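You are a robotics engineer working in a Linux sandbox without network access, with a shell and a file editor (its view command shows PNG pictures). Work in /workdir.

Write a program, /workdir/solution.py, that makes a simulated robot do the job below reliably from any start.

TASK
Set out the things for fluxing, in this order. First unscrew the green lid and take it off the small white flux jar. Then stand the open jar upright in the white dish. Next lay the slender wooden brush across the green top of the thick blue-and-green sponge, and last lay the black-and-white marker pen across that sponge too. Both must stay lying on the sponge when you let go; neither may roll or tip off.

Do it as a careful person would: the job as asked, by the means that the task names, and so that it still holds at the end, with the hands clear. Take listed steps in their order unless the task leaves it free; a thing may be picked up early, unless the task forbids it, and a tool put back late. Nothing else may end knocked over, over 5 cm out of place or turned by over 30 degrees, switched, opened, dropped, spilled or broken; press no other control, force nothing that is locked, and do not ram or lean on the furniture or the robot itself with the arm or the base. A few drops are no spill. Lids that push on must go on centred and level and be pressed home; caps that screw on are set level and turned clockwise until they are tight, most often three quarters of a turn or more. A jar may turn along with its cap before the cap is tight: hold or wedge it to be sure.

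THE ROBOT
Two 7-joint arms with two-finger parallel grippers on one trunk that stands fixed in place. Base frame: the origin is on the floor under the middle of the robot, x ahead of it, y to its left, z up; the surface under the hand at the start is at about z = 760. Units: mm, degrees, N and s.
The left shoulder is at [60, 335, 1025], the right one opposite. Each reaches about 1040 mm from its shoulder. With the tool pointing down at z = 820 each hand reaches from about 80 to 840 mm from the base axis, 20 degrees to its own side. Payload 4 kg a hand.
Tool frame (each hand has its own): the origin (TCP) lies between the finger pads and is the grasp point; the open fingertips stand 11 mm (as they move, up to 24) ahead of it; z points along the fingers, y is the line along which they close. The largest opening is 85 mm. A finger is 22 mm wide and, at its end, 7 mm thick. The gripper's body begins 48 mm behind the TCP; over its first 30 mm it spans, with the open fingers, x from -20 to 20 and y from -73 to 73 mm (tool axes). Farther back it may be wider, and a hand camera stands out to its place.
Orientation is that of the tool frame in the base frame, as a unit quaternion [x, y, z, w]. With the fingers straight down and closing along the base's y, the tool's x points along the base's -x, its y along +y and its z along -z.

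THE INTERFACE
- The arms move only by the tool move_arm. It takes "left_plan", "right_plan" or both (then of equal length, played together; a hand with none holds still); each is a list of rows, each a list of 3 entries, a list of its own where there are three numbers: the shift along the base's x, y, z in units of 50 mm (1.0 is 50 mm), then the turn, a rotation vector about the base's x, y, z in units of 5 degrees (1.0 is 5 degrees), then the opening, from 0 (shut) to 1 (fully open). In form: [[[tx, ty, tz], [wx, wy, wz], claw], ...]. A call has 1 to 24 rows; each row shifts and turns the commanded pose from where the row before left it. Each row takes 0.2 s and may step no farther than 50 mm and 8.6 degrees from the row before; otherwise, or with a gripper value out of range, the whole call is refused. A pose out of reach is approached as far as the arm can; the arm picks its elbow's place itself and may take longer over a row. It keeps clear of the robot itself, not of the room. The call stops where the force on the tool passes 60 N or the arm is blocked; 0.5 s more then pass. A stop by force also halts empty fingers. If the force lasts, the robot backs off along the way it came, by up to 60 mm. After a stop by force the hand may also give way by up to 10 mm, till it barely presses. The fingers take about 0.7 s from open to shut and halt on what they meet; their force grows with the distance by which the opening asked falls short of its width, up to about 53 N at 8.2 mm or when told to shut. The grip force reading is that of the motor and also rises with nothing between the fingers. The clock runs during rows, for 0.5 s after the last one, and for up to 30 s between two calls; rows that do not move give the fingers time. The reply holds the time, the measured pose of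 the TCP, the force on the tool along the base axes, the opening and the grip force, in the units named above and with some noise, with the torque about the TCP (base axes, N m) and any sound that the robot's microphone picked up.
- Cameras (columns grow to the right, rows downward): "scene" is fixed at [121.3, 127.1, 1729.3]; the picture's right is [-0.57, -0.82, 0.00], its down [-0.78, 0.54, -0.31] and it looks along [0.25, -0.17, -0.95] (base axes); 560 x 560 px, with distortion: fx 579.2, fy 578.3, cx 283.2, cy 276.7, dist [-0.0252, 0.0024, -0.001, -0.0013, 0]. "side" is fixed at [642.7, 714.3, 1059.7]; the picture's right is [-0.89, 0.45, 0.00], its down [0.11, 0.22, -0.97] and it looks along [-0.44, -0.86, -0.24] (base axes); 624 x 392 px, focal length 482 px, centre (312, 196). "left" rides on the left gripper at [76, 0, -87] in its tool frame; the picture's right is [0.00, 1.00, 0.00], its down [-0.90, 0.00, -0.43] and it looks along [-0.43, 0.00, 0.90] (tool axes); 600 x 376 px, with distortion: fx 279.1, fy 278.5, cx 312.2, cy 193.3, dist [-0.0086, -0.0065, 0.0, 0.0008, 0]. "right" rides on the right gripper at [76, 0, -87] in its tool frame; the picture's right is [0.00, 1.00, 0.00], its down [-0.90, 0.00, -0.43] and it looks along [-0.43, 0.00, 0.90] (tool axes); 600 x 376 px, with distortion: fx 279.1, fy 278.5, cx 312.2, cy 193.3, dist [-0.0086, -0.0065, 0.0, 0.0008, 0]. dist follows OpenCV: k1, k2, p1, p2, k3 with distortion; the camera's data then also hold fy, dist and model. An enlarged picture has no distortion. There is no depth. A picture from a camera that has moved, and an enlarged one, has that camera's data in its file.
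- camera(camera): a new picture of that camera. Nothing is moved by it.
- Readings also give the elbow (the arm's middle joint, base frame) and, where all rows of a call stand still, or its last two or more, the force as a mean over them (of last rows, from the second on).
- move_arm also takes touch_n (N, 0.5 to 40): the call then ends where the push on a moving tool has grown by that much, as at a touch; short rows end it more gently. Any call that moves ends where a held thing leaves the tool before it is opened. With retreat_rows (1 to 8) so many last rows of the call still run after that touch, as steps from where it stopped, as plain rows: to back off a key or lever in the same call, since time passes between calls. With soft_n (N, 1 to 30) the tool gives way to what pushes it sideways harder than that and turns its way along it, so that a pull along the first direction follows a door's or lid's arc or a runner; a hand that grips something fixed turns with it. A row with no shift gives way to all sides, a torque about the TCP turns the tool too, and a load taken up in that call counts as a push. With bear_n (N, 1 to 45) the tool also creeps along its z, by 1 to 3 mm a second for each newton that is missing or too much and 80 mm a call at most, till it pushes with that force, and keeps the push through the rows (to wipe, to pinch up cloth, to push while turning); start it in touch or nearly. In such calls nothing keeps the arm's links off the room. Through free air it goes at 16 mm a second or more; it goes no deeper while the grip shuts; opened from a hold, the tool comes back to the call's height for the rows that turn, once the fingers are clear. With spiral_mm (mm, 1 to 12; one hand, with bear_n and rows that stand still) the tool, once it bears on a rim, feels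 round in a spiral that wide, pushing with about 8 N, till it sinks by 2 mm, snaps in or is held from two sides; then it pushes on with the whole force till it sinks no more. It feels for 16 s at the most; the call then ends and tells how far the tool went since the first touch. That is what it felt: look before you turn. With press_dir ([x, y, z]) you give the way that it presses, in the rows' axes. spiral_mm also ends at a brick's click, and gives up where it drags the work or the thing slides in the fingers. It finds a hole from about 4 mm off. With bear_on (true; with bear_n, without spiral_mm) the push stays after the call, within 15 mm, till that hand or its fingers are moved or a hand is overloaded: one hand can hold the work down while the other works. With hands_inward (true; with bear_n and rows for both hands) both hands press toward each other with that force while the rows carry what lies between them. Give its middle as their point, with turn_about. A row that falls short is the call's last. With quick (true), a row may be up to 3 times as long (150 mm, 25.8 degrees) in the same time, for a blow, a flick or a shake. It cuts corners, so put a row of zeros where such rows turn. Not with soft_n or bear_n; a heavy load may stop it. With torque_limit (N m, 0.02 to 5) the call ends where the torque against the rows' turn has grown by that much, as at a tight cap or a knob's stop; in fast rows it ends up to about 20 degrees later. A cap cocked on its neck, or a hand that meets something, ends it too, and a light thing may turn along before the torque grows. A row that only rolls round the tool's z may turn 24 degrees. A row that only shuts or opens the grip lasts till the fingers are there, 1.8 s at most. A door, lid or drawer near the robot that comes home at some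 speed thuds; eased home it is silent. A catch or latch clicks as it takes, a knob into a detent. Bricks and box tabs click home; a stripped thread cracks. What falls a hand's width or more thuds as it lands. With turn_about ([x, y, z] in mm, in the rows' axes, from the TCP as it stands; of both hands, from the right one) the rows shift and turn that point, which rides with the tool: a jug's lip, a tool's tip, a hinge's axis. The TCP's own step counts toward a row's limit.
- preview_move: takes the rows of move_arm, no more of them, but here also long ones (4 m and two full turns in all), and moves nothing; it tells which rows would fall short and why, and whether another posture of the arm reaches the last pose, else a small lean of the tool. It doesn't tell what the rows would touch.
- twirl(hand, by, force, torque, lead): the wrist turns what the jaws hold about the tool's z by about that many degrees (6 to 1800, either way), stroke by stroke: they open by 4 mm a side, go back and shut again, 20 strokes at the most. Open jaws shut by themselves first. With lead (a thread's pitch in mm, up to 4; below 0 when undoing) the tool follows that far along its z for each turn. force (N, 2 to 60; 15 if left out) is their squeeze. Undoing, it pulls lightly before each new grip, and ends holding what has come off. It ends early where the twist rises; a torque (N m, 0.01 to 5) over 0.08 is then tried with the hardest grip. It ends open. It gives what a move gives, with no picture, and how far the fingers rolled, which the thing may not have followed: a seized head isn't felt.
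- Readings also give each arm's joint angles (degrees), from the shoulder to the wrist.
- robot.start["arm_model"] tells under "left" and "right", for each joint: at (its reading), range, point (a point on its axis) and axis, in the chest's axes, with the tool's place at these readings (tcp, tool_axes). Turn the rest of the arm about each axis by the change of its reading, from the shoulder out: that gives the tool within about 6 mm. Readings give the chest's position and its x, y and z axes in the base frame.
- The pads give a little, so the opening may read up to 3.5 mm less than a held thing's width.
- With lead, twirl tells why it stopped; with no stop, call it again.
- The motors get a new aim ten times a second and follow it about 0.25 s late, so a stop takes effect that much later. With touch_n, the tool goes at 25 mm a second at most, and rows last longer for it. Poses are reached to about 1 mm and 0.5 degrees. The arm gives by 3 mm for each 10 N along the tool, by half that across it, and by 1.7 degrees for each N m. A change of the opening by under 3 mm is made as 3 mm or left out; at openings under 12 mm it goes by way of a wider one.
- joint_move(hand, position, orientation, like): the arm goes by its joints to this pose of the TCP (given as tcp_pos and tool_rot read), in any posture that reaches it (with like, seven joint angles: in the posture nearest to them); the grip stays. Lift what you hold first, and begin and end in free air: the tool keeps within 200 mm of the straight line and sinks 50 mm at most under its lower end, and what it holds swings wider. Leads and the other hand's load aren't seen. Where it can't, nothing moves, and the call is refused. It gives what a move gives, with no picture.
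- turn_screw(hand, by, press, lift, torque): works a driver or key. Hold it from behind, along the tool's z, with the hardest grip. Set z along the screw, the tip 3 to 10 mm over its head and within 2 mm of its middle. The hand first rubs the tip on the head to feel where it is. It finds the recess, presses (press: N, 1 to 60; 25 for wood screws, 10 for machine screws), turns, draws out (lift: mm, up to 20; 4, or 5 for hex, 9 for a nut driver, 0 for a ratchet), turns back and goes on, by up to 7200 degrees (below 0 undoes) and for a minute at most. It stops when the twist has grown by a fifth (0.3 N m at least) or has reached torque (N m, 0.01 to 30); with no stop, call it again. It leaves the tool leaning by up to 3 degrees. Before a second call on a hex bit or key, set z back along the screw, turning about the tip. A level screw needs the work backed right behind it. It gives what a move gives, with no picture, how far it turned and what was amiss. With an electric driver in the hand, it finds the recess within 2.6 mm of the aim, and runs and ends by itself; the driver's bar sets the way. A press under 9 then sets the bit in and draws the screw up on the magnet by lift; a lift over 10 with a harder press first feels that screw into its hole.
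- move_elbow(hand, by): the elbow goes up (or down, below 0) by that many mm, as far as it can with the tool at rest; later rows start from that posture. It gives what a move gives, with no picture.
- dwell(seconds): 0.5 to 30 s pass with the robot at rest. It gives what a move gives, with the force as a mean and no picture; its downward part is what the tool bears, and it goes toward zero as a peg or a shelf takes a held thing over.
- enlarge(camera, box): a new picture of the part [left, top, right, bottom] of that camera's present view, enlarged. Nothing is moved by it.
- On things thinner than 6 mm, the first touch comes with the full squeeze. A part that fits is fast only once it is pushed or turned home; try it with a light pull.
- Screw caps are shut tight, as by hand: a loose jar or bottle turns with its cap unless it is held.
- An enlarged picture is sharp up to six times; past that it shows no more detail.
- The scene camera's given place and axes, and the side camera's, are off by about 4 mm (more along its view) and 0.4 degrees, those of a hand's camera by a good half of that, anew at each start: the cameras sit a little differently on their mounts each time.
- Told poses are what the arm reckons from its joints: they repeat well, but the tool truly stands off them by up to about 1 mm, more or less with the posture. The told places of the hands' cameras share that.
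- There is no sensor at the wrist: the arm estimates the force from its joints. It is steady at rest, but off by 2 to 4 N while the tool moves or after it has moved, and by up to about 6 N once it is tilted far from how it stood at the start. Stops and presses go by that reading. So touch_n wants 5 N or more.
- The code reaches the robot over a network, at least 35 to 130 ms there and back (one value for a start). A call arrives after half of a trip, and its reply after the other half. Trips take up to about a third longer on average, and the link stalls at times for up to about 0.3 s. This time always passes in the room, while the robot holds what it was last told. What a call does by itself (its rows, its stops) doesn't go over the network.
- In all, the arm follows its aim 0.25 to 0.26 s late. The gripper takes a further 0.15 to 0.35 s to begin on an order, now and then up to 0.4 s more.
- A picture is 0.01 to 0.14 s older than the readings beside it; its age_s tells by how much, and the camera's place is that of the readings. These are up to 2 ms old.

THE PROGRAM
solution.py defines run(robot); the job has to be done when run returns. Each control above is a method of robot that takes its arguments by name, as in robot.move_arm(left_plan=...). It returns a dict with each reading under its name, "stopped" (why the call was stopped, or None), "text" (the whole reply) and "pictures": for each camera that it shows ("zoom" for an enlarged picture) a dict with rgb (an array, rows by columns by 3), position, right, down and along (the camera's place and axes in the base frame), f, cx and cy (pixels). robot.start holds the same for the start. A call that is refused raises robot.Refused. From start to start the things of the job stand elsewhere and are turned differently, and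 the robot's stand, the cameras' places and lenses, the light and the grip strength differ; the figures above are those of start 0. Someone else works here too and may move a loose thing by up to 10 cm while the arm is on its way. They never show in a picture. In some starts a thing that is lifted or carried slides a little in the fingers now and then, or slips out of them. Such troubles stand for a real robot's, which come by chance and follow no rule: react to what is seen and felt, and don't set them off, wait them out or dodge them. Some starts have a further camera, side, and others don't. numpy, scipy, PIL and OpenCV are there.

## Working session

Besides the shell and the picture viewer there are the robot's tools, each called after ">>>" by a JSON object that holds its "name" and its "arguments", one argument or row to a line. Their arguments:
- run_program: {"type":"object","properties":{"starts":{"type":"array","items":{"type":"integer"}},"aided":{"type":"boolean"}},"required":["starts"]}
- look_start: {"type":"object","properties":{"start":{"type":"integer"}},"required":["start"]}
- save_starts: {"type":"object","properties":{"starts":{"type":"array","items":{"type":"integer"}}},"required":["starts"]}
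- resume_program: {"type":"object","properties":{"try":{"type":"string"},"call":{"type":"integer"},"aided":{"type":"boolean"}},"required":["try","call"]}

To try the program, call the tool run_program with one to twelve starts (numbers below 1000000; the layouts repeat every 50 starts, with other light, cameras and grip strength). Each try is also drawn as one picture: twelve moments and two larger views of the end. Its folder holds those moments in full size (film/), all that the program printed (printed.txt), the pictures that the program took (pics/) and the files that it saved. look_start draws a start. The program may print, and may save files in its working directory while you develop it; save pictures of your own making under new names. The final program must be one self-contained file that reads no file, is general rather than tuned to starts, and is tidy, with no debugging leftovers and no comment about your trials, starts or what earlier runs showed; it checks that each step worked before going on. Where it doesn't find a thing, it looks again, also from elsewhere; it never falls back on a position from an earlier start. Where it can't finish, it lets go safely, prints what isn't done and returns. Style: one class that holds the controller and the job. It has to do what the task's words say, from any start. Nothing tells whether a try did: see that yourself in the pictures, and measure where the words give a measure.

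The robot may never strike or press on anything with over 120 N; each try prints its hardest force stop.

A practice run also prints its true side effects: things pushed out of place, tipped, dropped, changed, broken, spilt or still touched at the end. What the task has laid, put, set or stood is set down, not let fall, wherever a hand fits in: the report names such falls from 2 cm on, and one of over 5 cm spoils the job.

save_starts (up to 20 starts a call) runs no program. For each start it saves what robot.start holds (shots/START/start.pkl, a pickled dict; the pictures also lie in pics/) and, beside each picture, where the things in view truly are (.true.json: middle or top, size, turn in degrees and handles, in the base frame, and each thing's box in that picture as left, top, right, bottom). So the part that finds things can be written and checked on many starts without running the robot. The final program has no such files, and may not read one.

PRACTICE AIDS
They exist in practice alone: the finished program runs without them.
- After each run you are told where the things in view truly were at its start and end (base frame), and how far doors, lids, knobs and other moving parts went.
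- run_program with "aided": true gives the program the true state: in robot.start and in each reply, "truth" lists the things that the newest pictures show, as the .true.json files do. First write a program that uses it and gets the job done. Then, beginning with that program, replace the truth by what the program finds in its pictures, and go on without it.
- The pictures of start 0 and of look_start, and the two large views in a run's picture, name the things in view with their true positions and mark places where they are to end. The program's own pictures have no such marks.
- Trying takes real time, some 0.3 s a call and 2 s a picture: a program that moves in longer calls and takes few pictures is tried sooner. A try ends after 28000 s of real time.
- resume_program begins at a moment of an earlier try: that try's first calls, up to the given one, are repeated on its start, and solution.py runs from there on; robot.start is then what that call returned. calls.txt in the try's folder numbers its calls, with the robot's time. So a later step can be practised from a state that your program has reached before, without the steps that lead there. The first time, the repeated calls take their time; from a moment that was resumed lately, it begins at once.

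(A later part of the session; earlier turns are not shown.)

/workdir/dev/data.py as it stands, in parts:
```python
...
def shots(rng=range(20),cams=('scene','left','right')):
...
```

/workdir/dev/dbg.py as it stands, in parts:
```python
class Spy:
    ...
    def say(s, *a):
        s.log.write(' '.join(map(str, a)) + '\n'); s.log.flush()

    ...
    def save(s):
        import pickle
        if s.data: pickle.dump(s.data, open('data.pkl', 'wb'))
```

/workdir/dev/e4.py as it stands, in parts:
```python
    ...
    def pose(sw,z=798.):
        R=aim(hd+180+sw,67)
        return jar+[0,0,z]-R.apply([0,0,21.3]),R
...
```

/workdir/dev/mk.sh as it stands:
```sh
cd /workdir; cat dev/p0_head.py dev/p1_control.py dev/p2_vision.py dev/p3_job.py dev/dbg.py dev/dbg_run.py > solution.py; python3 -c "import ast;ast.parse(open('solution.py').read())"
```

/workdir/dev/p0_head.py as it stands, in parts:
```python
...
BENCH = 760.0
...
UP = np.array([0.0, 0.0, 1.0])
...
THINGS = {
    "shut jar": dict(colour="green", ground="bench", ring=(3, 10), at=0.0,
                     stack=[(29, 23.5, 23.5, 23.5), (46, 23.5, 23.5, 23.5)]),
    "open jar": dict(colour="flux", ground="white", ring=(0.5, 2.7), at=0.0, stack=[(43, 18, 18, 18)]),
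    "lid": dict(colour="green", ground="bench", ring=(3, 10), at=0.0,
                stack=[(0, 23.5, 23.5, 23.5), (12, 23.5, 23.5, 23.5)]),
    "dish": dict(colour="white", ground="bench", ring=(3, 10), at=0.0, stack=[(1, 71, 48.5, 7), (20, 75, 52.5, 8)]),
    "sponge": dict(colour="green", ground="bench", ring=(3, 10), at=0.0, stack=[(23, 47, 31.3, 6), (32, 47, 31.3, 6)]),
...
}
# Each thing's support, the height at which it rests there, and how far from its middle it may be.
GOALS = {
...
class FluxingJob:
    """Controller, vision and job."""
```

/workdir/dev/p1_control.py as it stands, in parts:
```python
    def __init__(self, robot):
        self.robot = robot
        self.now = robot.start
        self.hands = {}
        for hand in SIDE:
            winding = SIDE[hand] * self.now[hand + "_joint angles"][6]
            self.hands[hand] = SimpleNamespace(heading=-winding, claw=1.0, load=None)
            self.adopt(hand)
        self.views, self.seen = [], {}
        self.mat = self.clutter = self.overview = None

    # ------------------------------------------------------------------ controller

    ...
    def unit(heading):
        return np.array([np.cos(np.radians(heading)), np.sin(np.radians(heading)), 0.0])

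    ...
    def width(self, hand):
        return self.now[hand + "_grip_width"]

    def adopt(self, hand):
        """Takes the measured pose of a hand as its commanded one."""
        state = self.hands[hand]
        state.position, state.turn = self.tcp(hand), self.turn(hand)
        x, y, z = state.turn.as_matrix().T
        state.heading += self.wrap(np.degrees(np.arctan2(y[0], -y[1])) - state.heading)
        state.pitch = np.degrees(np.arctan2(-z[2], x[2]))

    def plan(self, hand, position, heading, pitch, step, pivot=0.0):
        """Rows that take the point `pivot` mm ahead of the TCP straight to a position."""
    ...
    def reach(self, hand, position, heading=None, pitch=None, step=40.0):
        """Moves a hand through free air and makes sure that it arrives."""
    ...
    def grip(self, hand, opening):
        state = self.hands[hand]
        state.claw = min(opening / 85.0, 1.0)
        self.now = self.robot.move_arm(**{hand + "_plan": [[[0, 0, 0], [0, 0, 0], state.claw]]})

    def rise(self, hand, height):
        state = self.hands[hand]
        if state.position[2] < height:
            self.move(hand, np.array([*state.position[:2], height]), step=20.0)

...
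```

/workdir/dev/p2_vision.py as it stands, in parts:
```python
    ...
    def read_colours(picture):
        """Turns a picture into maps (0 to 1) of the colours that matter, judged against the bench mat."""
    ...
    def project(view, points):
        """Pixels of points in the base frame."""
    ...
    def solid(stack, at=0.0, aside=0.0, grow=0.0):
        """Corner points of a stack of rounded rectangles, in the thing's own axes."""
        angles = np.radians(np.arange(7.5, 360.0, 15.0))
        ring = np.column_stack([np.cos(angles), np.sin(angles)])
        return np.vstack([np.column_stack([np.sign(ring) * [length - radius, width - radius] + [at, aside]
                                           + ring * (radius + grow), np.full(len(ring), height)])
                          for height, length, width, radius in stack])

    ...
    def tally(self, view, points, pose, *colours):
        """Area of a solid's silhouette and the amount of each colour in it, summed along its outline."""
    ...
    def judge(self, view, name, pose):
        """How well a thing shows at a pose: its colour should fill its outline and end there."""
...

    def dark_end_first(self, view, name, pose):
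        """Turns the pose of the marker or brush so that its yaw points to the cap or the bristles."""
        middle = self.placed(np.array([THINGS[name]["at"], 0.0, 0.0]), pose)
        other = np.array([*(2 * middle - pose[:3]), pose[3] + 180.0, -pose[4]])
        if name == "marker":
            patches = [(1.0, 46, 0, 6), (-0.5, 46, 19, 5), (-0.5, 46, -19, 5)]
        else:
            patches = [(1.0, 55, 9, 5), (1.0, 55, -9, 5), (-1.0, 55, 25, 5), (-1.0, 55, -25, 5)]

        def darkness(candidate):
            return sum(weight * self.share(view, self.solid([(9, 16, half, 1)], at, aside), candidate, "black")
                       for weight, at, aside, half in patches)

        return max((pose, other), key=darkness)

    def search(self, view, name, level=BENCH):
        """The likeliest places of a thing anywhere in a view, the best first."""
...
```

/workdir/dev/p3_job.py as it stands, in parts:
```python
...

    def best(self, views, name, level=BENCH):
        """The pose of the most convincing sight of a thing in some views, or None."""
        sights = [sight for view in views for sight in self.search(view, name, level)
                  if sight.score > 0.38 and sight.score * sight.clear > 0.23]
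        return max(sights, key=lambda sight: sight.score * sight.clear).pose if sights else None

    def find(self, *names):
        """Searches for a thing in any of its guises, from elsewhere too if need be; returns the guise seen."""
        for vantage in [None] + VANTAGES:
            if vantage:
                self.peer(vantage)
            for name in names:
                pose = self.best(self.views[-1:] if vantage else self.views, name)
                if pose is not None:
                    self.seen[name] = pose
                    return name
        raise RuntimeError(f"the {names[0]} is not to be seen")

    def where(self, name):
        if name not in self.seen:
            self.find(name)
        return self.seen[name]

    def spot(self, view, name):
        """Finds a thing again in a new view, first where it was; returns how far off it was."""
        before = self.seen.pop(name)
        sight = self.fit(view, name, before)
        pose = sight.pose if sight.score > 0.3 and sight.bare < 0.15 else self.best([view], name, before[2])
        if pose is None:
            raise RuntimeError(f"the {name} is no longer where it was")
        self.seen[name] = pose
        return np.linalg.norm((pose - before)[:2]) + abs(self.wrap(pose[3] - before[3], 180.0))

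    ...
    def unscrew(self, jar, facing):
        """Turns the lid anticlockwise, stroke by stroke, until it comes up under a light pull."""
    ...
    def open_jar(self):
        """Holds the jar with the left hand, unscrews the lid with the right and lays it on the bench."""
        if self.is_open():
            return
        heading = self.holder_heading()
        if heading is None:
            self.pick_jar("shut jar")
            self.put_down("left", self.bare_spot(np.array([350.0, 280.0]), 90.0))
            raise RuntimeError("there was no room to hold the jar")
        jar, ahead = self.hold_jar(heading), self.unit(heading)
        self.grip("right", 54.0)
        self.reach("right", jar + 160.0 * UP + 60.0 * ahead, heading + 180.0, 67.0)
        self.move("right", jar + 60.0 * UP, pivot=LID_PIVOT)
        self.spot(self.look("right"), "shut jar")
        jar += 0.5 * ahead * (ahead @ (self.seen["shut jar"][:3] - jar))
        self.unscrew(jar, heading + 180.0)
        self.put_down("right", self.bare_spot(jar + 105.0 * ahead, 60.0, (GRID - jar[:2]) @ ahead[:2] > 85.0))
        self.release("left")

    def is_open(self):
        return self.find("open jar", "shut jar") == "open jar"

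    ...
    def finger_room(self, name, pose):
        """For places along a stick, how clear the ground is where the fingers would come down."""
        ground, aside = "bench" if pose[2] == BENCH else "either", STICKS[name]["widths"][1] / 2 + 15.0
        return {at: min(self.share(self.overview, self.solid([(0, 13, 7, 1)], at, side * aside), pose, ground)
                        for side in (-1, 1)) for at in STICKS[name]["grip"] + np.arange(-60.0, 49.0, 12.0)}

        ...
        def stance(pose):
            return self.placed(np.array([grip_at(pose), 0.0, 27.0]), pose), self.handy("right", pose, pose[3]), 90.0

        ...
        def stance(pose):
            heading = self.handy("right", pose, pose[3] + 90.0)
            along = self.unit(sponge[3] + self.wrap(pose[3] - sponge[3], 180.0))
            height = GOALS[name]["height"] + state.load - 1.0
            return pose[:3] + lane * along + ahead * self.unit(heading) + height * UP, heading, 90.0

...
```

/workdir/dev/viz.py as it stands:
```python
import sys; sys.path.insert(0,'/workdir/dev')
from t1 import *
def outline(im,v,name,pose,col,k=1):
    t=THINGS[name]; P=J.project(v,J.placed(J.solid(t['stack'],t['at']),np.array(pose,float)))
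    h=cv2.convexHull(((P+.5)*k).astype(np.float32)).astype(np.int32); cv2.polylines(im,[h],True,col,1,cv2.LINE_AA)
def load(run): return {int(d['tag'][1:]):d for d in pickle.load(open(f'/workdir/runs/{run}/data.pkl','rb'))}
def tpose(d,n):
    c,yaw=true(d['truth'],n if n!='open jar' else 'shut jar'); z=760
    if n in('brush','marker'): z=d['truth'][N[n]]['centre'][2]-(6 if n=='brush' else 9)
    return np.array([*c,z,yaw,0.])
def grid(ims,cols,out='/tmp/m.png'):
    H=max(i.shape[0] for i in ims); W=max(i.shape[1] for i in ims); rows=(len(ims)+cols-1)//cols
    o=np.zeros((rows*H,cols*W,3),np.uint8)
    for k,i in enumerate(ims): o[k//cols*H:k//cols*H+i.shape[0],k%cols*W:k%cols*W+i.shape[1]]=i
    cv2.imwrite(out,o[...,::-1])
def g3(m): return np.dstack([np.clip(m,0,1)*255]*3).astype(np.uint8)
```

```bash
cd /workdir/dev; python3 - <<'E'
s=open('p3_job.py').read()
old=s[s.index('    def best('):s.index('    def find(')]
new='''    def best(self, views, name, level=BENCH):
        """The pose of the most convincing sight of a thing in some views, or None.

        A sight counts for less where a closer look has already failed to show the thing.
        """
        def merit(sight):
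            doubts = sum(np.linalg.norm((sight.pose - pose)[:2]) < 25.0 for pose in self.doubts[name])
            return sight.score * sight.clear * 0.6 ** doubts

        sights = [sight for view in views for sight in self.search(view, name, level)
                  if sight.score > 0.38 and merit(sight) > 0.23 and (name != "shut jar" or self.has_body(view, sight.pose))]
        return max(sights, key=merit).pose if sights else None

'''
s=s.replace(old,new)
s=s.replace('''        if pose is None:
            raise RuntimeError(f"the {name} is no longer''','''        if pose is None:
            self.doubts[name].append(before)
            raise RuntimeError(f"the {name} is no longer''')
s=s.replace("        if self.is_open():\n","        if self.lid_turned and self.is_open():\n")
s=s.replace("        self.unscrew(jar, heading + 180.0)\n","        self.lid_turned = True\n        self.unscrew(jar, heading + 180.0)\n")
open('p3_job.py','w').write(s)
s=open('p2_vision.py').read()
s=s.replace('''    def dark_end_first''','''    def has_body(self, view, pose):
        """Whether the jar's body shows beneath something that looks like its lid."""
        lid = THINGS["shut jar"]["stack"]
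        area, ground = (self.tally(view, self.solid(lid + JAR_BODY), pose, "either")
                        - self.tally(view, self.solid(lid), pose, "either"))
        return ground < 0.7 * area

    def dark_end_first''')
open('p2_vision.py','w').write(s)
s=open('p1_control.py').read()
s=s.replace('''        self.views, self.seen = [], {}
''','''        self.views, self.seen, self.doubts = [], {}, {name: [] for name in THINGS}
''').replace('''self.overview = None
''','''self.overview = None
        self.lid_turned = False
''')
open('p1_control.py','w').write(s)
s=open('p0_head.py').read()
s=s.replace('''    "lid": dict(colour="green", ground="bench", ring=(3, 10), at=0.0,
                stack=[(0, 23.5, 23.5, 23.5), (12, 23.5, 23.5, 23.5)]),
''','').replace("# Each thing's support","JAR_BODY = [(0, 28, 28, 28), (29, 28, 28, 28)]\n# Each thing's support")
open('p0_head.py','w').write(s)
E
cat > dbg_run.py <<'E'


def instrument(robot):
    import builtins
    spy = Spy(robot); J = FluxingJob(spy)
    def after(fn, f):
        orig = getattr(J, fn)
        def g(*a, **k):
            r = orig(*a, **k); f(r, *a, **k); return r
        setattr(J, fn, g)
    P = lambda n: np.round(J.seen[n], 1).tolist()
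    def spot(r, view, name):
        s = J.judge(view, name, J.seen[name]); spy.say('  PRINT sight', name, round(s.score, 2), round(s.bare, 2), round(s.clear, 2)); spy.say('      SEEN', name, P(name))
    after('spot', spot)
    after('find', lambda r, *n: spy.say('      FOUND', r, P(r)))
    after('resting', lambda r, n: spy.say('      RESTING', n, None if r is None else r.round(1)))
    after('holder_heading', lambda r: spy.say('  PRINT holder', r))
    after('pick_stick', lambda r, n: spy.say('  PRINT picked', n, r, np.round(list(J.finger_room(n, J.seen[n]).values()), 1)))
    globals()['print'] = lambda *a: (builtins.print(*a) if not QUIET or not str(a[0]).startswith('Setback') else None, spy.say('  PRINT', *a))
    return spy, J


QUIET = False


def finish(spy, J):
    import traceback
    try: J.run()
    except Exception: print(traceback.format_exc()[-700:])
    spy.save()


def run(robot):
    finish(*instrument(robot))
E
cat > e8.py <<'E'


def run(robot):
    """saboteur: DROPS = {name: (count, near, far)}; ONLY = 'jar' | 'sticks' | None"""
    global ROUNDS, QUIET
    ROUNDS = MAXR; QUIET = True
    spy, J = instrument(robot)
    rng = np.random.default_rng(int(abs(robot.start['left_tcp_pos'][0] * 10 + robot.start['right_tcp_pos'][1] * 1000)) + SEED)
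    left = {n: v[0] for n, v in DROPS.items()}; held = [None]
    pick, deliver, in_place = J.pick, J.deliver, J.in_place
    def pick2(hand, name, *a): pick(hand, name, *a); held[0] = name
    def deliver2(hand, support, stance, lift):
        n = held[0]
        if not left.get(n): return deliver(hand, support, stance, lift)
        left[n] -= 1
        position, heading, pitch = stance(J.where(support)); position = position + lift * UP
        J.rise(hand, position[2] - 1); st = J.hands[hand]
        d = position - st.position; L = np.linalg.norm(d); back = rng.uniform(*DROPS[n][1:]); moving = rng.random() < MOVING
        if L < back + 60:
            u = d / L if L > 15 else J.unit(0 if n == 'open jar' else rng.uniform(-150, -30))
            J.reach(hand, position - u * (back + 80)); d = position - st.position; L = np.linalg.norm(d)
        spy.say('  PRINT DROP', n, round(back), 'moving' if moving else 'still')
        opening = min((J.width(hand) + 14) / 85, 1)
        if moving:
            rows = J.plan(hand, position, heading, pitch, 35.0); k = len(rows)
            first = int(np.clip(round(k * (1 - back / L) - 1.2), 0, k - 1))
            for r in rows[first:]: r[2] = opening
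            J.now = spy.move_arm(**{hand + '_plan': rows[:min(first + 4, 24)]}); J.adopt(hand)
        else:
            f = 1 - back / L
            J.reach(hand, st.position + f * d, st.heading + f * (heading - st.heading), pitch); J.grip(hand, opening * 85)
        raise RuntimeError('sabotage')
    J.pick, J.deliver = pick2, deliver2
    if ONLY == 'sticks':
        J.open_jar = J.stand_jar = lambda: None; J.is_open = lambda: True; J.in_place = lambda n: n == 'open jar' or in_place(n)
    if ONLY == 'jar':
        J.lay = lambda n: None; J.in_place = lambda n: n != 'open jar' or in_place(n)
    finish(spy, J)
E
cat > mke.sh <<'E'
cd /workdir; (cat dev/p0_head.py dev/p1_control.py dev/p2_vision.py dev/p3_job.py dev/dbg.py dev/dbg_run.py; echo; echo "$2"; cat dev/$1.py) > solution.py; python3 -c "import ast;ast.parse(open('solution.py').read())"
E
sh mke.sh e8 'DROPS={"open jar":(5,25,75)}; ONLY="jar"; MOVING=0.6; MAXR=14; SEED=0'
```

```text
(no output)
```

>>> {"name": "run_program", "arguments": {
  "starts": [0,3,4,5,6,7],
  "aided": true
}}

```text
start 0: the program ran to its end; ended at 503 s after 295 calls; force stops 0; side effects: flux jar tipped; picture: runs/015_start0/film.png
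truly, at the start (base frame, mm): flux jar middle [400.0, 200.0, 781.0], turned 90.0 degrees; white weighing dish top [520.0, 200.0, 762.0], turned 90.0 degrees; flux brush middle [509.0, 0.0, 766.0], turned 90.0 degrees; bench sponge middle [352.0, -337.0, 776.0]; marker pen middle [476.0, -182.0, 769.0], turned 109.0 degrees; flux jar lid middle [400.0, 200.0, 800.0], turned 90.0 degrees; weighing dish middle [520.0, 200.0, 770.0], turned 90.0 degrees; inspection stamp middle [675.0, -170.0, 788.0], turned 100.0 degrees; clean filter cassette middle [725.0, -300.0, 766.0], turned 90.0 degrees; potentiometer shaft middle [717.0, 133.0, 780.0], turned to 150.0 degrees (shut 0.0, open 300.0); potentiometer shaft middle [722.0, 148.0, 780.0], turned to 150.0 degrees (shut 0.0, open 300.0); potentiometer shaft middle [733.0, 160.0, 780.0], turned to 150.0 degrees (shut 0.0, open 300.0); wired potentiometer middle [721.0, 132.0, 769.0], turned 165.0 degrees; wired potentiometer middle [725.0, 147.0, 769.0], turned 158.0 degrees; wired potentiometer middle [736.0, 158.0, 769.0], turned 151.0 degrees; potentiometer shaft middle [748.0, 170.0, 780.0], turned to 150.0 degrees (shut 0.0, open 300.0)
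truly, at the end (base frame, mm): flux jar middle [419.0, 171.0, 785.0], turned 115.0 degrees; white weighing dish top [521.0, 200.0, 762.0], turned 90.0 degrees; flux brush middle [509.0, 0.0, 766.0], turned 90.0 degrees; bench sponge middle [352.0, -337.0, 776.0]; marker pen middle [476.0, -182.0, 769.0], turned 109.0 degrees; weighing dish middle [521.0, 200.0, 770.0], turned 90.0 degrees; flux jar lid middle [403.0, 101.0, 766.0], turned 47.0 degrees
truly, parts that move: potentiometer shaft turns from 0 (shut) to 300 (open) degrees: 150 at the start, 150 to 150 on the way, 150 at the end; potentiometer shaft turns from 0 (shut) to 300 (open) degrees: 150 at the start, 150 to 150 on the way, 150 at the end; potentiometer shaft turns from 0 (shut) to 300 (open) degrees: 150 at the start, 150 to 150 on the way, 150 at the end; potentiometer shaft turns from 0 (shut) to 300 (open) degrees: 150 at the start, 150 to 150 on the way, 150 at the end; potentiometer shaft turns from 0 (shut) to 300 (open) degrees: 150 at the start, 150 to 150 on the way, 150 at the end; lead wire turns from 0 (shut) to 100 (open) degrees: -0.1 at the start, -0.1 to -0.1 on the way, -0.1 at the end; lead wire turns from 0 (shut) to 100 (open) degrees: -0.1 at the start, -0.1 to -0.1 on the way, -0.1 at the end; lead wire turns from 0 (shut) to 100 (open) degrees: 0.1 at the start, 0.1 to 0.1 on the way, 0.1 at the end
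Not done or not confirmed: take the lid off the jar; stand the jar in the dish; lay the brush on the sponge; lay the marker on the sponge

start 3: the program ran to its end; ended at 554 s after 333 calls; force stops 0; side effects: flux jar tipped; picture: runs/015_start3/film.png
truly, at the start (base frame, mm): flux jar middle [350.0, 150.0, 781.0], turned 90.0 degrees; white weighing dish top [470.0, 150.0, 762.0], turned 90.0 degrees; flux brush middle [459.0, -50.0, 766.0], turned 90.0 degrees; bench sponge middle [327.0, -240.0, 776.0]; marker pen middle [323.0, -96.0, 769.0], turned -81.0 degrees; inspection stamp middle [625.0, -220.0, 788.0], turned 100.0 degrees; weighing dish middle [470.0, 150.0, 770.0], turned 90.0 degrees; flux jar lid middle [350.0, 150.0, 800.0], turned 90.0 degrees; potentiometer shaft middle [684.0, 225.0, 778.0], turned to 150.0 degrees (shut 0.0, open 300.0); potentiometer shaft middle [672.0, 98.0, 780.0], turned to 150.0 degrees (shut 0.0, open 300.0); potentiometer shaft middle [698.0, 241.0, 778.0], turned to 150.0 degrees (shut 0.0, open 300.0); potentiometer shaft middle [683.0, 110.0, 780.0], turned to 150.0 degrees (shut 0.0, open 300.0); bagged potentiometer middle [688.0, 225.0, 766.0], turned 178.0 degrees; potentiometer shaft middle [667.0, 83.0, 780.0], turned to 150.0 degrees (shut 0.0, open 300.0); bagged potentiometer middle [690.0, 257.0, 769.0], turned 5.0 degrees; potentiometer shaft middle [698.0, 120.0, 780.0], turned to 150.0 degrees (shut 0.0, open 300.0)
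truly, at the end (base frame, mm): flux jar middle [364.0, 160.0, 785.0], turned 87.0 degrees; white weighing dish top [470.0, 150.0, 762.0], turned 90.0 degrees; flux brush middle [459.0, -50.0, 766.0], turned 90.0 degrees; bench sponge middle [327.0, -240.0, 776.0]; marker pen middle [323.0, -96.0, 769.0], turned -81.0 degrees; clean filter cassette middle [675.0, -350.0, 766.0], turned 90.0 degrees; weighing dish middle [470.0, 150.0, 770.0], turned 90.0 degrees; inspection stamp middle [625.0, -220.0, 788.0], turned 100.0 degrees; ink pad middle [710.0, -485.0, 765.0], turned -180.0 degrees; potentiometer shaft middle [684.0, 225.0, 778.0], turned to 150.0 degrees (shut 0.0, open 300.0)
truly, parts that move: potentiometer shaft turns from 0 (shut) to 300 (open) degrees: 150 at the start, 150 to 150 on the way, 150 at the end; potentiometer shaft turns from 0 (shut) to 300 (open) degrees: 150 at the start, 150 to 150 on the way, 150 at the end; potentiometer shaft turns from 0 (shut) to 300 (open) degrees: 150 at the start, 150 to 150 on the way, 150 at the end; potentiometer shaft turns from 0 (shut) to 300 (open) degrees: 150 at the start, 150 to 150 on the way, 150 at the end; potentiometer shaft turns from 0 (shut) to 300 (open) degrees: 150 at the start, 150 to 150 on the way, 150 at the end; potentiometer shaft turns from 0 (shut) to 300 (open) degrees: 150 at the start, 150 to 150 on the way, 150 at the end; extractor fan turns from 0 (shut) to 360 (open) degrees: -0 at the start, -0 to -0 on the way, -0 at the end; potentiometer shaft turns from 0 (shut) to 300 (open) degrees: 150 at the start, 150 to 150 on the way, 150 at the end
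Not done or not confirmed: stand the jar in the dish; lay the brush on the sponge; lay the marker on the sponge

start 4: the program ran to its end; ended at 532 s after 306 calls; force stops 0; side effects: flux jar tipped; picture: runs/015_start4/film.png
truly, at the start (base frame, mm): flux jar middle [450.0, 150.0, 781.0], turned 90.0 degrees; white weighing dish top [570.0, 150.0, 762.0], turned 90.0 degrees; flux brush middle [559.0, -50.0, 766.0], turned 90.0 degrees; bench sponge middle [528.0, -184.0, 776.0]; marker pen middle [415.0, -205.0, 769.0], turned -56.0 degrees; flux jar lid middle [450.0, 150.0, 800.0], turned 90.0 degrees; weighing dish middle [570.0, 150.0, 770.0], turned 90.0 degrees; inspection stamp middle [725.0, -220.0, 788.0], turned 100.0 degrees; clean filter cassette middle [775.0, -350.0, 766.0], turned 90.0 degrees; batch card middle [810.0, -240.0, 760.0], turned 93.0 degrees; potentiometer shaft middle [784.0, 225.0, 778.0], turned to 150.0 degrees (shut 0.0, open 300.0); potentiometer shaft middle [772.0, 98.0, 780.0], turned to 150.0 degrees (shut 0.0, open 300.0); bagged potentiometer middle [788.0, 225.0, 766.0], turned 178.0 degrees; potentiometer shaft middle [767.0, 83.0, 780.0], turned to 150.0 degrees (shut 0.0, open 300.0); bagged potentiometer middle [790.0, 257.0, 769.0], turned 5.0 degrees; potentiometer shaft middle [783.0, 110.0, 780.0], turned to 150.0 degrees (shut 0.0, open 300.0)
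truly, at the end (base frame, mm): flux jar middle [459.0, 147.0, 785.0], turned 86.0 degrees; white weighing dish top [570.0, 150.0, 762.0], turned 90.0 degrees; flux brush middle [559.0, -50.0, 766.0], turned 90.0 degrees; bench sponge middle [528.0, -184.0, 776.0]; marker pen middle [415.0, -205.0, 769.0], turned -56.0 degrees; weighing dish middle [570.0, 150.0, 770.0], turned 90.0 degrees
truly, parts that move: potentiometer shaft turns from 0 (shut) to 300 (open) degrees: 150 at the start, 150 to 150 on the way, 150 at the end; potentiometer shaft turns from 0 (shut) to 300 (open) degrees: 150 at the start, 150 to 150 on the way, 150 at the end; potentiometer shaft turns from 0 (shut) to 300 (open) degrees: 150 at the start, 150 to 150 on the way, 150 at the end; potentiometer shaft turns from 0 (shut) to 300 (open) degrees: 150 at the start, 150 to 150 on the way, 150 at the end; potentiometer shaft turns from 0 (shut) to 300 (open) degrees: 150 at the start, 150 to 150 on the way, 150 at the end; lead wire turns from 0 (shut) to 100 (open) degrees: -0.1 at the start, -0.1 to -0.1 on the way, -0.1 at the end; lead wire turns from 0 (shut) to 100 (open) degrees: -0.1 at the start, -0.1 to -0.1 on the way, -0.1 at the end; lead wire turns from 0 (shut) to 100 (open) degrees: 0.1 at the start, 0.1 to 0.1 on the way, 0.1 at the end
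Not done or not confirmed: take the lid off the jar; stand the jar in the dish; lay the brush on the sponge; lay the marker on the sponge

start 5: the program ran to its end; ended at 577 s after 328 calls; force stops 0; side effects: flux jar tipped; picture: runs/015_start5/film.png
truly, at the start (base frame, mm): flux jar middle [400.0, 200.0, 781.0], turned 90.0 degrees; white weighing dish top [520.0, 200.0, 762.0], turned 90.0 degrees; flux brush middle [509.0, 0.0, 766.0], turned 90.0 degrees; bench sponge middle [434.0, -344.0, 776.0]; marker pen middle [334.0, 161.0, 769.0], turned -81.0 degrees; flux jar lid middle [400.0, 200.0, 800.0], turned 90.0 degrees; weighing dish middle [520.0, 200.0, 770.0], turned 90.0 degrees; inspection stamp middle [675.0, -170.0, 788.0], turned 100.0 degrees; clean filter cassette middle [725.0, -300.0, 766.0], turned 90.0 degrees; potentiometer shaft middle [722.0, 148.0, 780.0], turned to 150.0 degrees (shut 0.0, open 300.0); potentiometer shaft middle [718.0, 133.0, 780.0], turned to 150.0 degrees (shut 0.0, open 300.0); potentiometer shaft middle [734.0, 275.0, 778.0], turned to 150.0 degrees (shut 0.0, open 300.0); potentiometer shaft middle [733.0, 160.0, 780.0], turned to 150.0 degrees (shut 0.0, open 300.0); wired potentiometer middle [726.0, 146.0, 769.0], turned 158.0 degrees; batch card middle [760.0, -190.0, 760.0], turned 93.0 degrees; wired potentiometer middle [721.0, 132.0, 769.0], turned 165.0 degrees
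truly, at the end (base frame, mm): flux jar middle [419.0, 235.0, 785.0], turned 89.0 degrees; white weighing dish top [520.0, 200.0, 762.0], turned 90.0 degrees; flux brush middle [509.0, 0.0, 766.0], turned 90.0 degrees; bench sponge middle [434.0, -344.0, 776.0]; marker pen middle [334.0, 161.0, 769.0], turned -81.0 degrees; weighing dish middle [520.0, 200.0, 770.0], turned 90.0 degrees; flux jar lid middle [414.0, 90.0, 766.0], turned 49.0 degrees
truly, parts that move: potentiometer shaft turns from 0 (shut) to 300 (open) degrees: 150 at the start, 150 to 150 on the way, 150 at the end; potentiometer shaft turns from 0 (shut) to 300 (open) degrees: 150 at the start, 150 to 150 on the way, 150 at the end; potentiometer shaft turns from 0 (shut) to 300 (open) degrees: 150 at the start, 150 to 150 on the way, 150 at the end; potentiometer shaft turns from 0 (shut) to 300 (open) degrees: 150 at the start, 150 to 150 on the way, 150 at the end; lead wire turns from 0 (shut) to 100 (open) degrees: -0.1 at the start, -0.1 to -0.1 on the way, -0.1 at the end; lead wire turns from 0 (shut) to 100 (open) degrees: -0.1 at the start, -0.1 to -0.1 on the way, -0.1 at the end; lead wire turns from 0 (shut) to 100 (open) degrees: -0.4 at the start, -0.4 to -0.4 on the way, -0.4 at the end; lead plug turns from 0 (shut) to 100 (open) degrees: -0 at the start, -0 to -0 on the way, -0 at the end
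Not done or not confirmed: take the lid off the jar; stand the jar in the dish; lay the brush on the sponge; lay the marker on the sponge

start 6: the program ran to its end; ended at 553 s after 317 calls; force stops 0; side effects: flux jar tipped; picture: runs/015_start6/film.png
truly, at the start (base frame, mm): flux jar middle [450.0, 250.0, 781.0], turned 90.0 degrees; white weighing dish top [570.0, 250.0, 762.0], turned 90.0 degrees; flux brush middle [559.0, 50.0, 766.0], turned 90.0 degrees; bench sponge middle [396.0, -198.0, 776.0]; marker pen middle [421.0, -20.0, 769.0], turned -9.0 degrees; flux jar lid middle [450.0, 250.0, 800.0], turned 90.0 degrees; weighing dish middle [570.0, 250.0, 770.0], turned 90.0 degrees; inspection stamp middle [725.0, -120.0, 788.0], turned 100.0 degrees; potentiometer shaft middle [767.0, 183.0, 780.0], turned to 150.0 degrees (shut 0.0, open 300.0); potentiometer shaft middle [772.0, 198.0, 780.0], turned to 150.0 degrees (shut 0.0, open 300.0); potentiometer shaft middle [783.0, 210.0, 780.0], turned to 150.0 degrees (shut 0.0, open 300.0); wired potentiometer middle [771.0, 182.0, 769.0], turned 165.0 degrees; wired potentiometer middle [775.0, 197.0, 769.0], turned 158.0 degrees; clean filter cassette middle [775.0, -250.0, 766.0], turned 90.0 degrees; wired potentiometer middle [786.0, 208.0, 769.0], turned 151.0 degrees; potentiometer shaft middle [798.0, 220.0, 780.0], turned to 150.0 degrees (shut 0.0, open 300.0)
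truly, at the end (base frame, mm): flux jar middle [498.0, 249.0, 791.0], turned 96.0 degrees; white weighing dish top [570.0, 250.0, 762.0], turned 90.0 degrees; flux brush middle [559.0, 50.0, 766.0], turned 90.0 degrees; bench sponge middle [396.0, -198.0, 776.0]; marker pen middle [421.0, -20.0, 769.0], turned -9.0 degrees; weighing dish middle [570.0, 250.0, 770.0], turned 90.0 degrees; flux jar lid middle [446.0, 150.0, 766.0], turned 49.0 degrees
truly, parts that move: potentiometer shaft turns from 0 (shut) to 300 (open) degrees: 150 at the start, 150 to 150 on the way, 150 at the end; potentiometer shaft turns from 0 (shut) to 300 (open) degrees: 150 at the start, 150 to 150 on the way, 150 at the end; potentiometer shaft turns from 0 (shut) to 300 (open) degrees: 150 at the start, 150 to 150 on the way, 150 at the end; potentiometer shaft turns from 0 (shut) to 300 (open) degrees: 150 at the start, 150 to 150 on the way, 150 at the end; potentiometer shaft turns from 0 (shut) to 300 (open) degrees: 150 at the start, 150 to 150 on the way, 150 at the end; lead wire turns from 0 (shut) to 100 (open) degrees: -0.1 at the start, -0.1 to -0.1 on the way, -0.1 at the end; lead wire turns from 0 (shut) to 100 (open) degrees: -0.1 at the start, -0.1 to -0.1 on the way, -0.1 at the end; lead wire turns from 0 (shut) to 100 (open) degrees: 0.1 at the start, 0.1 to 0.1 on the way, 0.1 at the end
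Not done or not confirmed: stand the jar in the dish; lay the brush on the sponge; lay the marker on the sponge

start 7: the program ran to its end; ended at 681 s after 375 calls; force stops 0; side effects: flux jar tipped; picture: runs/015_start7/film.png
truly, at the start (base frame, mm): flux jar middle [450.0, 200.0, 781.0], turned 90.0 degrees; white weighing dish top [570.0, 200.0, 762.0], turned 90.0 degrees; flux brush middle [559.0, 0.0, 766.0], turned 90.0 degrees; bench sponge middle [467.0, -143.0, 776.0]; marker pen middle [565.0, -219.0, 769.0], turned 74.0 degrees; flux jar lid middle [450.0, 200.0, 800.0], turned 90.0 degrees; inspection stamp middle [725.0, -170.0, 788.0], turned 100.0 degrees; weighing dish middle [570.0, 200.0, 770.0], turned 90.0 degrees; clean filter cassette middle [775.0, -300.0, 766.0], turned 90.0 degrees; batch card middle [810.0, -190.0, 760.0], turned 93.0 degrees; potentiometer shaft middle [772.0, 148.0, 780.0], turned to 150.0 degrees (shut 0.0, open 300.0); potentiometer shaft middle [784.0, 275.0, 778.0], turned to 150.0 degrees (shut 0.0, open 300.0); potentiometer shaft middle [767.0, 133.0, 780.0], turned to 150.0 degrees (shut 0.0, open 300.0); potentiometer shaft middle [783.0, 160.0, 780.0], turned to 150.0 degrees (shut 0.0, open 300.0); wired potentiometer middle [775.0, 147.0, 769.0], turned 158.0 degrees; bagged potentiometer middle [788.0, 275.0, 766.0], turned 178.0 degrees
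truly, at the end (base frame, mm): flux jar middle [465.0, 193.0, 785.0], turned 91.0 degrees; white weighing dish top [570.0, 200.0, 762.0], turned 90.0 degrees; flux brush middle [559.0, 0.0, 766.0], turned 90.0 degrees; bench sponge middle [461.0, -131.0, 776.0]; marker pen middle [565.0, -219.0, 769.0], turned 74.0 degrees; weighing dish middle [570.0, 200.0, 770.0], turned 90.0 degrees; flux jar lid middle [455.0, 100.0, 766.0], turned 180.0 degrees
truly, parts that move: potentiometer shaft turns from 0 (shut) to 300 (open) degrees: 150 at the start, 150 to 150 on the way, 150 at the end; potentiometer shaft turns from 0 (shut) to 300 (open) degrees: 150 at the start, 150 to 150 on the way, 150 at the end; potentiometer shaft turns from 0 (shut) to 300 (open) degrees: 150 at the start, 150 to 150 on the way, 150 at the end; potentiometer shaft turns from 0 (shut) to 300 (open) degrees: 150 at the start, 150 to 150 on the way, 150 at the end; potentiometer shaft turns from 0 (shut) to 300 (open) degrees: 150 at the start, 150 to 150 on the way, 150 at the end; potentiometer shaft turns from 0 (shut) to 300 (open) degrees: 150 at the start, 150 to 150 on the way, 150 at the end; lead wire turns from 0 (shut) to 100 (open) degrees: -0.1 at the start, -0.1 to -0.1 on the way, -0.1 at the end; lead wire turns from 0 (shut) to 100 (open) degrees: -0.1 at the start, -0.1 to -0.1 on the way, -0.1 at the end
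Not done or not confirmed: take the lid off the jar; stand the jar in the dish; lay the brush on the sponge; lay the marker on the sponge
```

```bash
cd /workdir/dev; for s in 0 3 4 5 6 7; do echo == $s; sed -n '/PRINT DROP/,$p' ../runs/015_start$s/log.txt | grep -E "DROP|TRUE jar|Setback|TRUE dish" | grep -v sabotage | awk '!(/TRUE jar/ && $5+0>800)' | uniq | head -14 | sed 's/  */ /g; s/PRINT//' | tr '\n' ';'; echo; done; cat > t8.py <<'E'
from viz import *
ims=[]
for s in (0,3,4,5,6,7):
    D=load(f'015_start{s}'); ks=sorted(D); c=np.array(D[ks[-1]]['truth']['flux jar']['centre']); print(s,D[ks[-1]]['truth']['flux jar'])
    def crop(d,r):
        v=J.read_colours(d['pic']); p=J.project(v,c); return cv2.resize(cv2.getRectSubPix(d['pic']['rgb'],(2*r,2*r),(float(p[0]),float(p[1]))),(260,260),interpolation=cv2.INTER_CUBIC)
    sc=[D[k] for k in ks if D[k]['cam']=='scene'][-1]
    L=[D[k] for k in ks[-24:] if D[k]['cam']=='left']; L.sort(key=lambda d:np.linalg.norm(d['pic']['position']-c))
    ims.append(np.vstack([crop(sc,45),crop(L[0],90)]))
grid(ims,6)
E
python3 t8.py
```

```text
== 0
  DROP open jar 62 moving; TRUE jar [503.0, 195.0, 789.0] 87.0 12; TRUE jar [510.0, 196.0, 785.0] 84.0 0; TRUE jar [510.0, 193.0, 785.0] 84.0 0;  DROP open jar 44 moving; TRUE jar [419.0, 171.0, 785.0] 114.0 104;  Setback: the shut jar is no longer where it was;  Setback: the open jar is not to be seen;
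== 3
  DROP open jar 59 moving; TRUE jar [446.0, 151.0, 792.0] 87.0 25; TRUE jar [447.0, 148.0, 792.0] 86.0 25;  DROP open jar 32 moving; TRUE jar [462.0, 152.0, 785.0] 80.0 0;  DROP open jar 44 still; TRUE jar [445.0, 151.0, 792.0] 79.0 26; TRUE jar [447.0, 152.0, 792.0] 81.0 24; TRUE jar [460.0, 153.0, 785.0] 79.0 0;  DROP open jar 26 still; TRUE jar [451.0, 152.0, 785.0] 79.0 0; TRUE jar [451.0, 150.0, 785.0] 79.0 0;  DROP open jar 59 still; TRUE jar [364.0, 160.0, 785.0] 87.0 104;
== 4
  DROP open jar 39 moving; TRUE jar [557.0, 146.0, 785.0] 89.0 0; TRUE jar [557.0, 143.0, 785.0] 89.0 0;  DROP open jar 44 still; TRUE jar [557.0, 144.0, 785.0] 105.0 0;  DROP open jar 59 still; TRUE jar [459.0, 147.0, 785.0] 86.0 104;  Setback: the open jar is not to be seen;  Setback: the shut jar is no longer where it was;  Setback: the open jar is not to be seen;
== 5
  DROP open jar 66 still; TRUE jar [421.0, 235.0, 786.0] 90.0 99; TRUE jar [419.0, 235.0, 785.0] 89.0 104;  Setback: the shut jar is no longer where it was;  Setback: the open jar is not to be seen;
== 6
  DROP open jar 53 moving; TRUE jar [498.0, 249.0, 791.0] 96.0 41;  Setback: the open jar is no longer where it was;  Setback: the open jar is not to be seen;  Setback: the open jar is no longer where it was;  Setback: the open jar is not to be seen;  Setback: the left hand cannot reach [718. -87. 894.];  Setback: the open jar is not to be seen;
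== 7
  DROP open jar 35 still; TRUE jar [546.0, 194.0, 792.0] 86.0 25; TRUE jar [547.0, 191.0, 792.0] 85.0 25;  DROP open jar 40 moving; TRUE jar [474.0, 192.0, 781.0] 84.0 0; TRUE jar [473.0, 190.0, 782.0] 84.0 0;  DROP open jar 67 moving; TRUE jar [465.0, 193.0, 785.0] 91.0 104;  Setback: the left hand met something on its way down to the jar;  Setback: the left hand missed the shut jar;  Setback: the left hand met something on its way down to the jar;  Setback: the left hand missed the shut jar;  Setback: the left hand met something on its way down to the jar;  Setback: the left hand missed the shut jar;
0 {'name': 'flux jar', 'centre': [419.0, 171.0, 785.0], 'size': [56.0, 56.0, 43.0], 'yaw': 115.0, 'tilt': 104, 'foot_top_z': [743.0, 827.0]}
3 {'name': 'flux jar', 'centre': [364.0, 160.0, 785.0], 'size': [56.0, 56.0, 43.0], 'yaw': 87.0, 'tilt': 104, 'foot_top_z': [753.0, 818.0]}
4 {'name': 'flux jar', 'centre': [459.0, 147.0, 785.0], 'size': [56.0, 56.0, 43.0], 'yaw': 86.0, 'tilt': 104, 'foot_top_z': [747.0, 824.0]}
5 {'name': 'flux jar', 'centre': [419.0, 235.0, 785.0], 'size': [56.0, 56.0, 43.0], 'yaw': 89.0, 'tilt': 104, 'foot_top_z': [752.0, 819.0]}
6 {'name': 'flux jar', 'centre': [498.0, 249.0, 791.0], 'size': [56.0, 56.0, 43.0], 'yaw': 96.0, 'tilt': 41, 'foot_top_z': [755.0, 828.0]}
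7 {'name': 'flux jar', 'centre': [465.0, 193.0, 785.0], 'size': [56.0, 56.0, 43.0], 'yaw': 91.0, 'tilt': 104, 'foot_top_z': [751.0, 819.0]}
```

View /tmp/m.png

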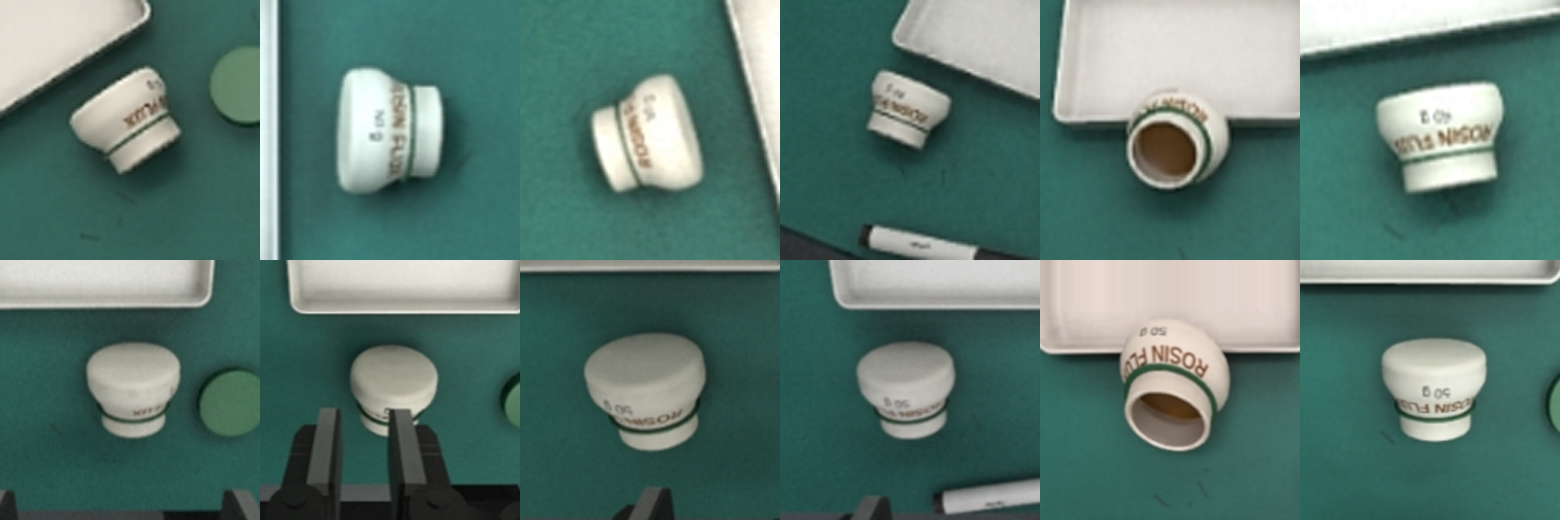

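```bash
cd /workdir/dev; grep -E "FOUND|sight shut" ../runs/015_start7/log.txt | tail -12 | cut -c1-100; cat > t6.py <<'E'
from viz import *
A=[];B=[]
D=list(shots())
for r in ['014_start11','014_start12','014_start13','014_start15','014_start18','015_start0','015_start7']:
    D+=[d for d in load(r).values()]
for d in D:
    T=d['truth']
    if 'flux jar lid' not in T: continue
    lid=np.array(T['flux jar lid']['centre']); 
    if 775<lid[2] and abs(lid[2]-800)>1.5: continue
    v=J.read_colours(d['pic'])
    for s in J.search(v,'shut jar'):
        if s.score>0.38 and s.score*s.clear>0.23 and J.has_body(v,s.pose):
            e=np.linalg.norm(s.pose[:2]-lid[:2])
            (A if lid[2]>790 and e<20 else B).append((round(s.score*s.clear,2),round(s.score,2),d['tag'],d['cam'],round(e)))
print(len(A),sorted(A)[:14]); print([a[0] for a in sorted(A) if a[3]=='scene']); print(len(B),sorted(B)[-14:])
E
python3 t6.py | sed 's/np.float64//g; s/[()]//g'; sh mke.sh e8 'DROPS={"brush":(4,15,100),"marker":(4,15,100)}; ONLY="sticks"; MOVING=0.6; MAXR=22; SEED=0'
```

```text
      FOUND shut jar [483.5, -124.2, 760.0, 0.0, 0.0]
  PRINT sight shut jar 0.46 0.0 0.3
  PRINT sight shut jar 0.49 0.0 0.34
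      FOUND shut jar [483.3, -124.1, 760.0, 0.0, 0.0]
  PRINT sight shut jar 0.46 0.0 0.31
  PRINT sight shut jar 0.5 0.0 0.29
      FOUND shut jar [482.5, -118.4, 760.0, 0.0, 0.0]
  PRINT sight shut jar 0.45 0.0 0.28
  PRINT sight shut jar 0.49 0.0 0.25
      FOUND shut jar [481.8, -117.1, 760.0, 0.0, 0.0]
  PRINT sight shut jar 0.46 0.0 0.3
  PRINT sight shut jar 0.5 0.0 0.35
84 [0.24, 0.52, 'c4', 'left', 4, 0.33, 0.93, 's10', 'left', 1, 0.36, 0.94, 'c16', 'left', 3, 0.39, 0.95, 'c16', 'left', 4, 0.4, 0.91, 'c16', 'left', 2, 0.41, 0.93, 'c16', 'left', 1, 0.41, 0.94, 'c16', 'left', 3, 0.41, 0.95, 'c16', 'left', 2, 0.42, 0.93, 'c14', 'left', 4, 0.42, 0.94, 'c16', 'left', 1, 0.44, 0.96, 's15', 'left', 4, 0.45, 0.94, 'c14', 'left', 2, 0.45, 0.94, 'c14', 'left', 3, 0.46, 0.9, 'c14', 'left', 2]
[0.53, 0.53, 0.54, 0.54, 0.54, 0.55, 0.55, 0.55, 0.55, 0.55, 0.55, 0.56, 0.56, 0.56, 0.56, 0.56, 0.57, 0.57, 0.57, 0.57, 0.58, 0.59, 0.6, 0.6, 0.61, 0.62, 0.65]
44 [0.3, 0.75, 'c131', 'right', 231, 0.31, 0.77, 'c207', 'right', 228, 0.52, 0.71, 'c126', 'left', 30, 0.52, 0.71, 'c147', 'left', 30, 0.52, 0.71, 'c189', 'left', 29, 0.52, 0.71, 'c210', 'left', 29, 0.52, 0.71, 'c231', 'left', 29, 0.52, 0.71, 'c252', 'left', 30, 0.52, 0.71, 'c273', 'left', 30, 0.52, 0.71, 'c89', 'left', 29, 0.53, 0.72, 'c105', 'left', 30, 0.53, 0.72, 'c168', 'left', 29, 0.53, 0.72, 'c294', 'left', 29, 0.53, 0.72, 'c97', 'left', 29]
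```

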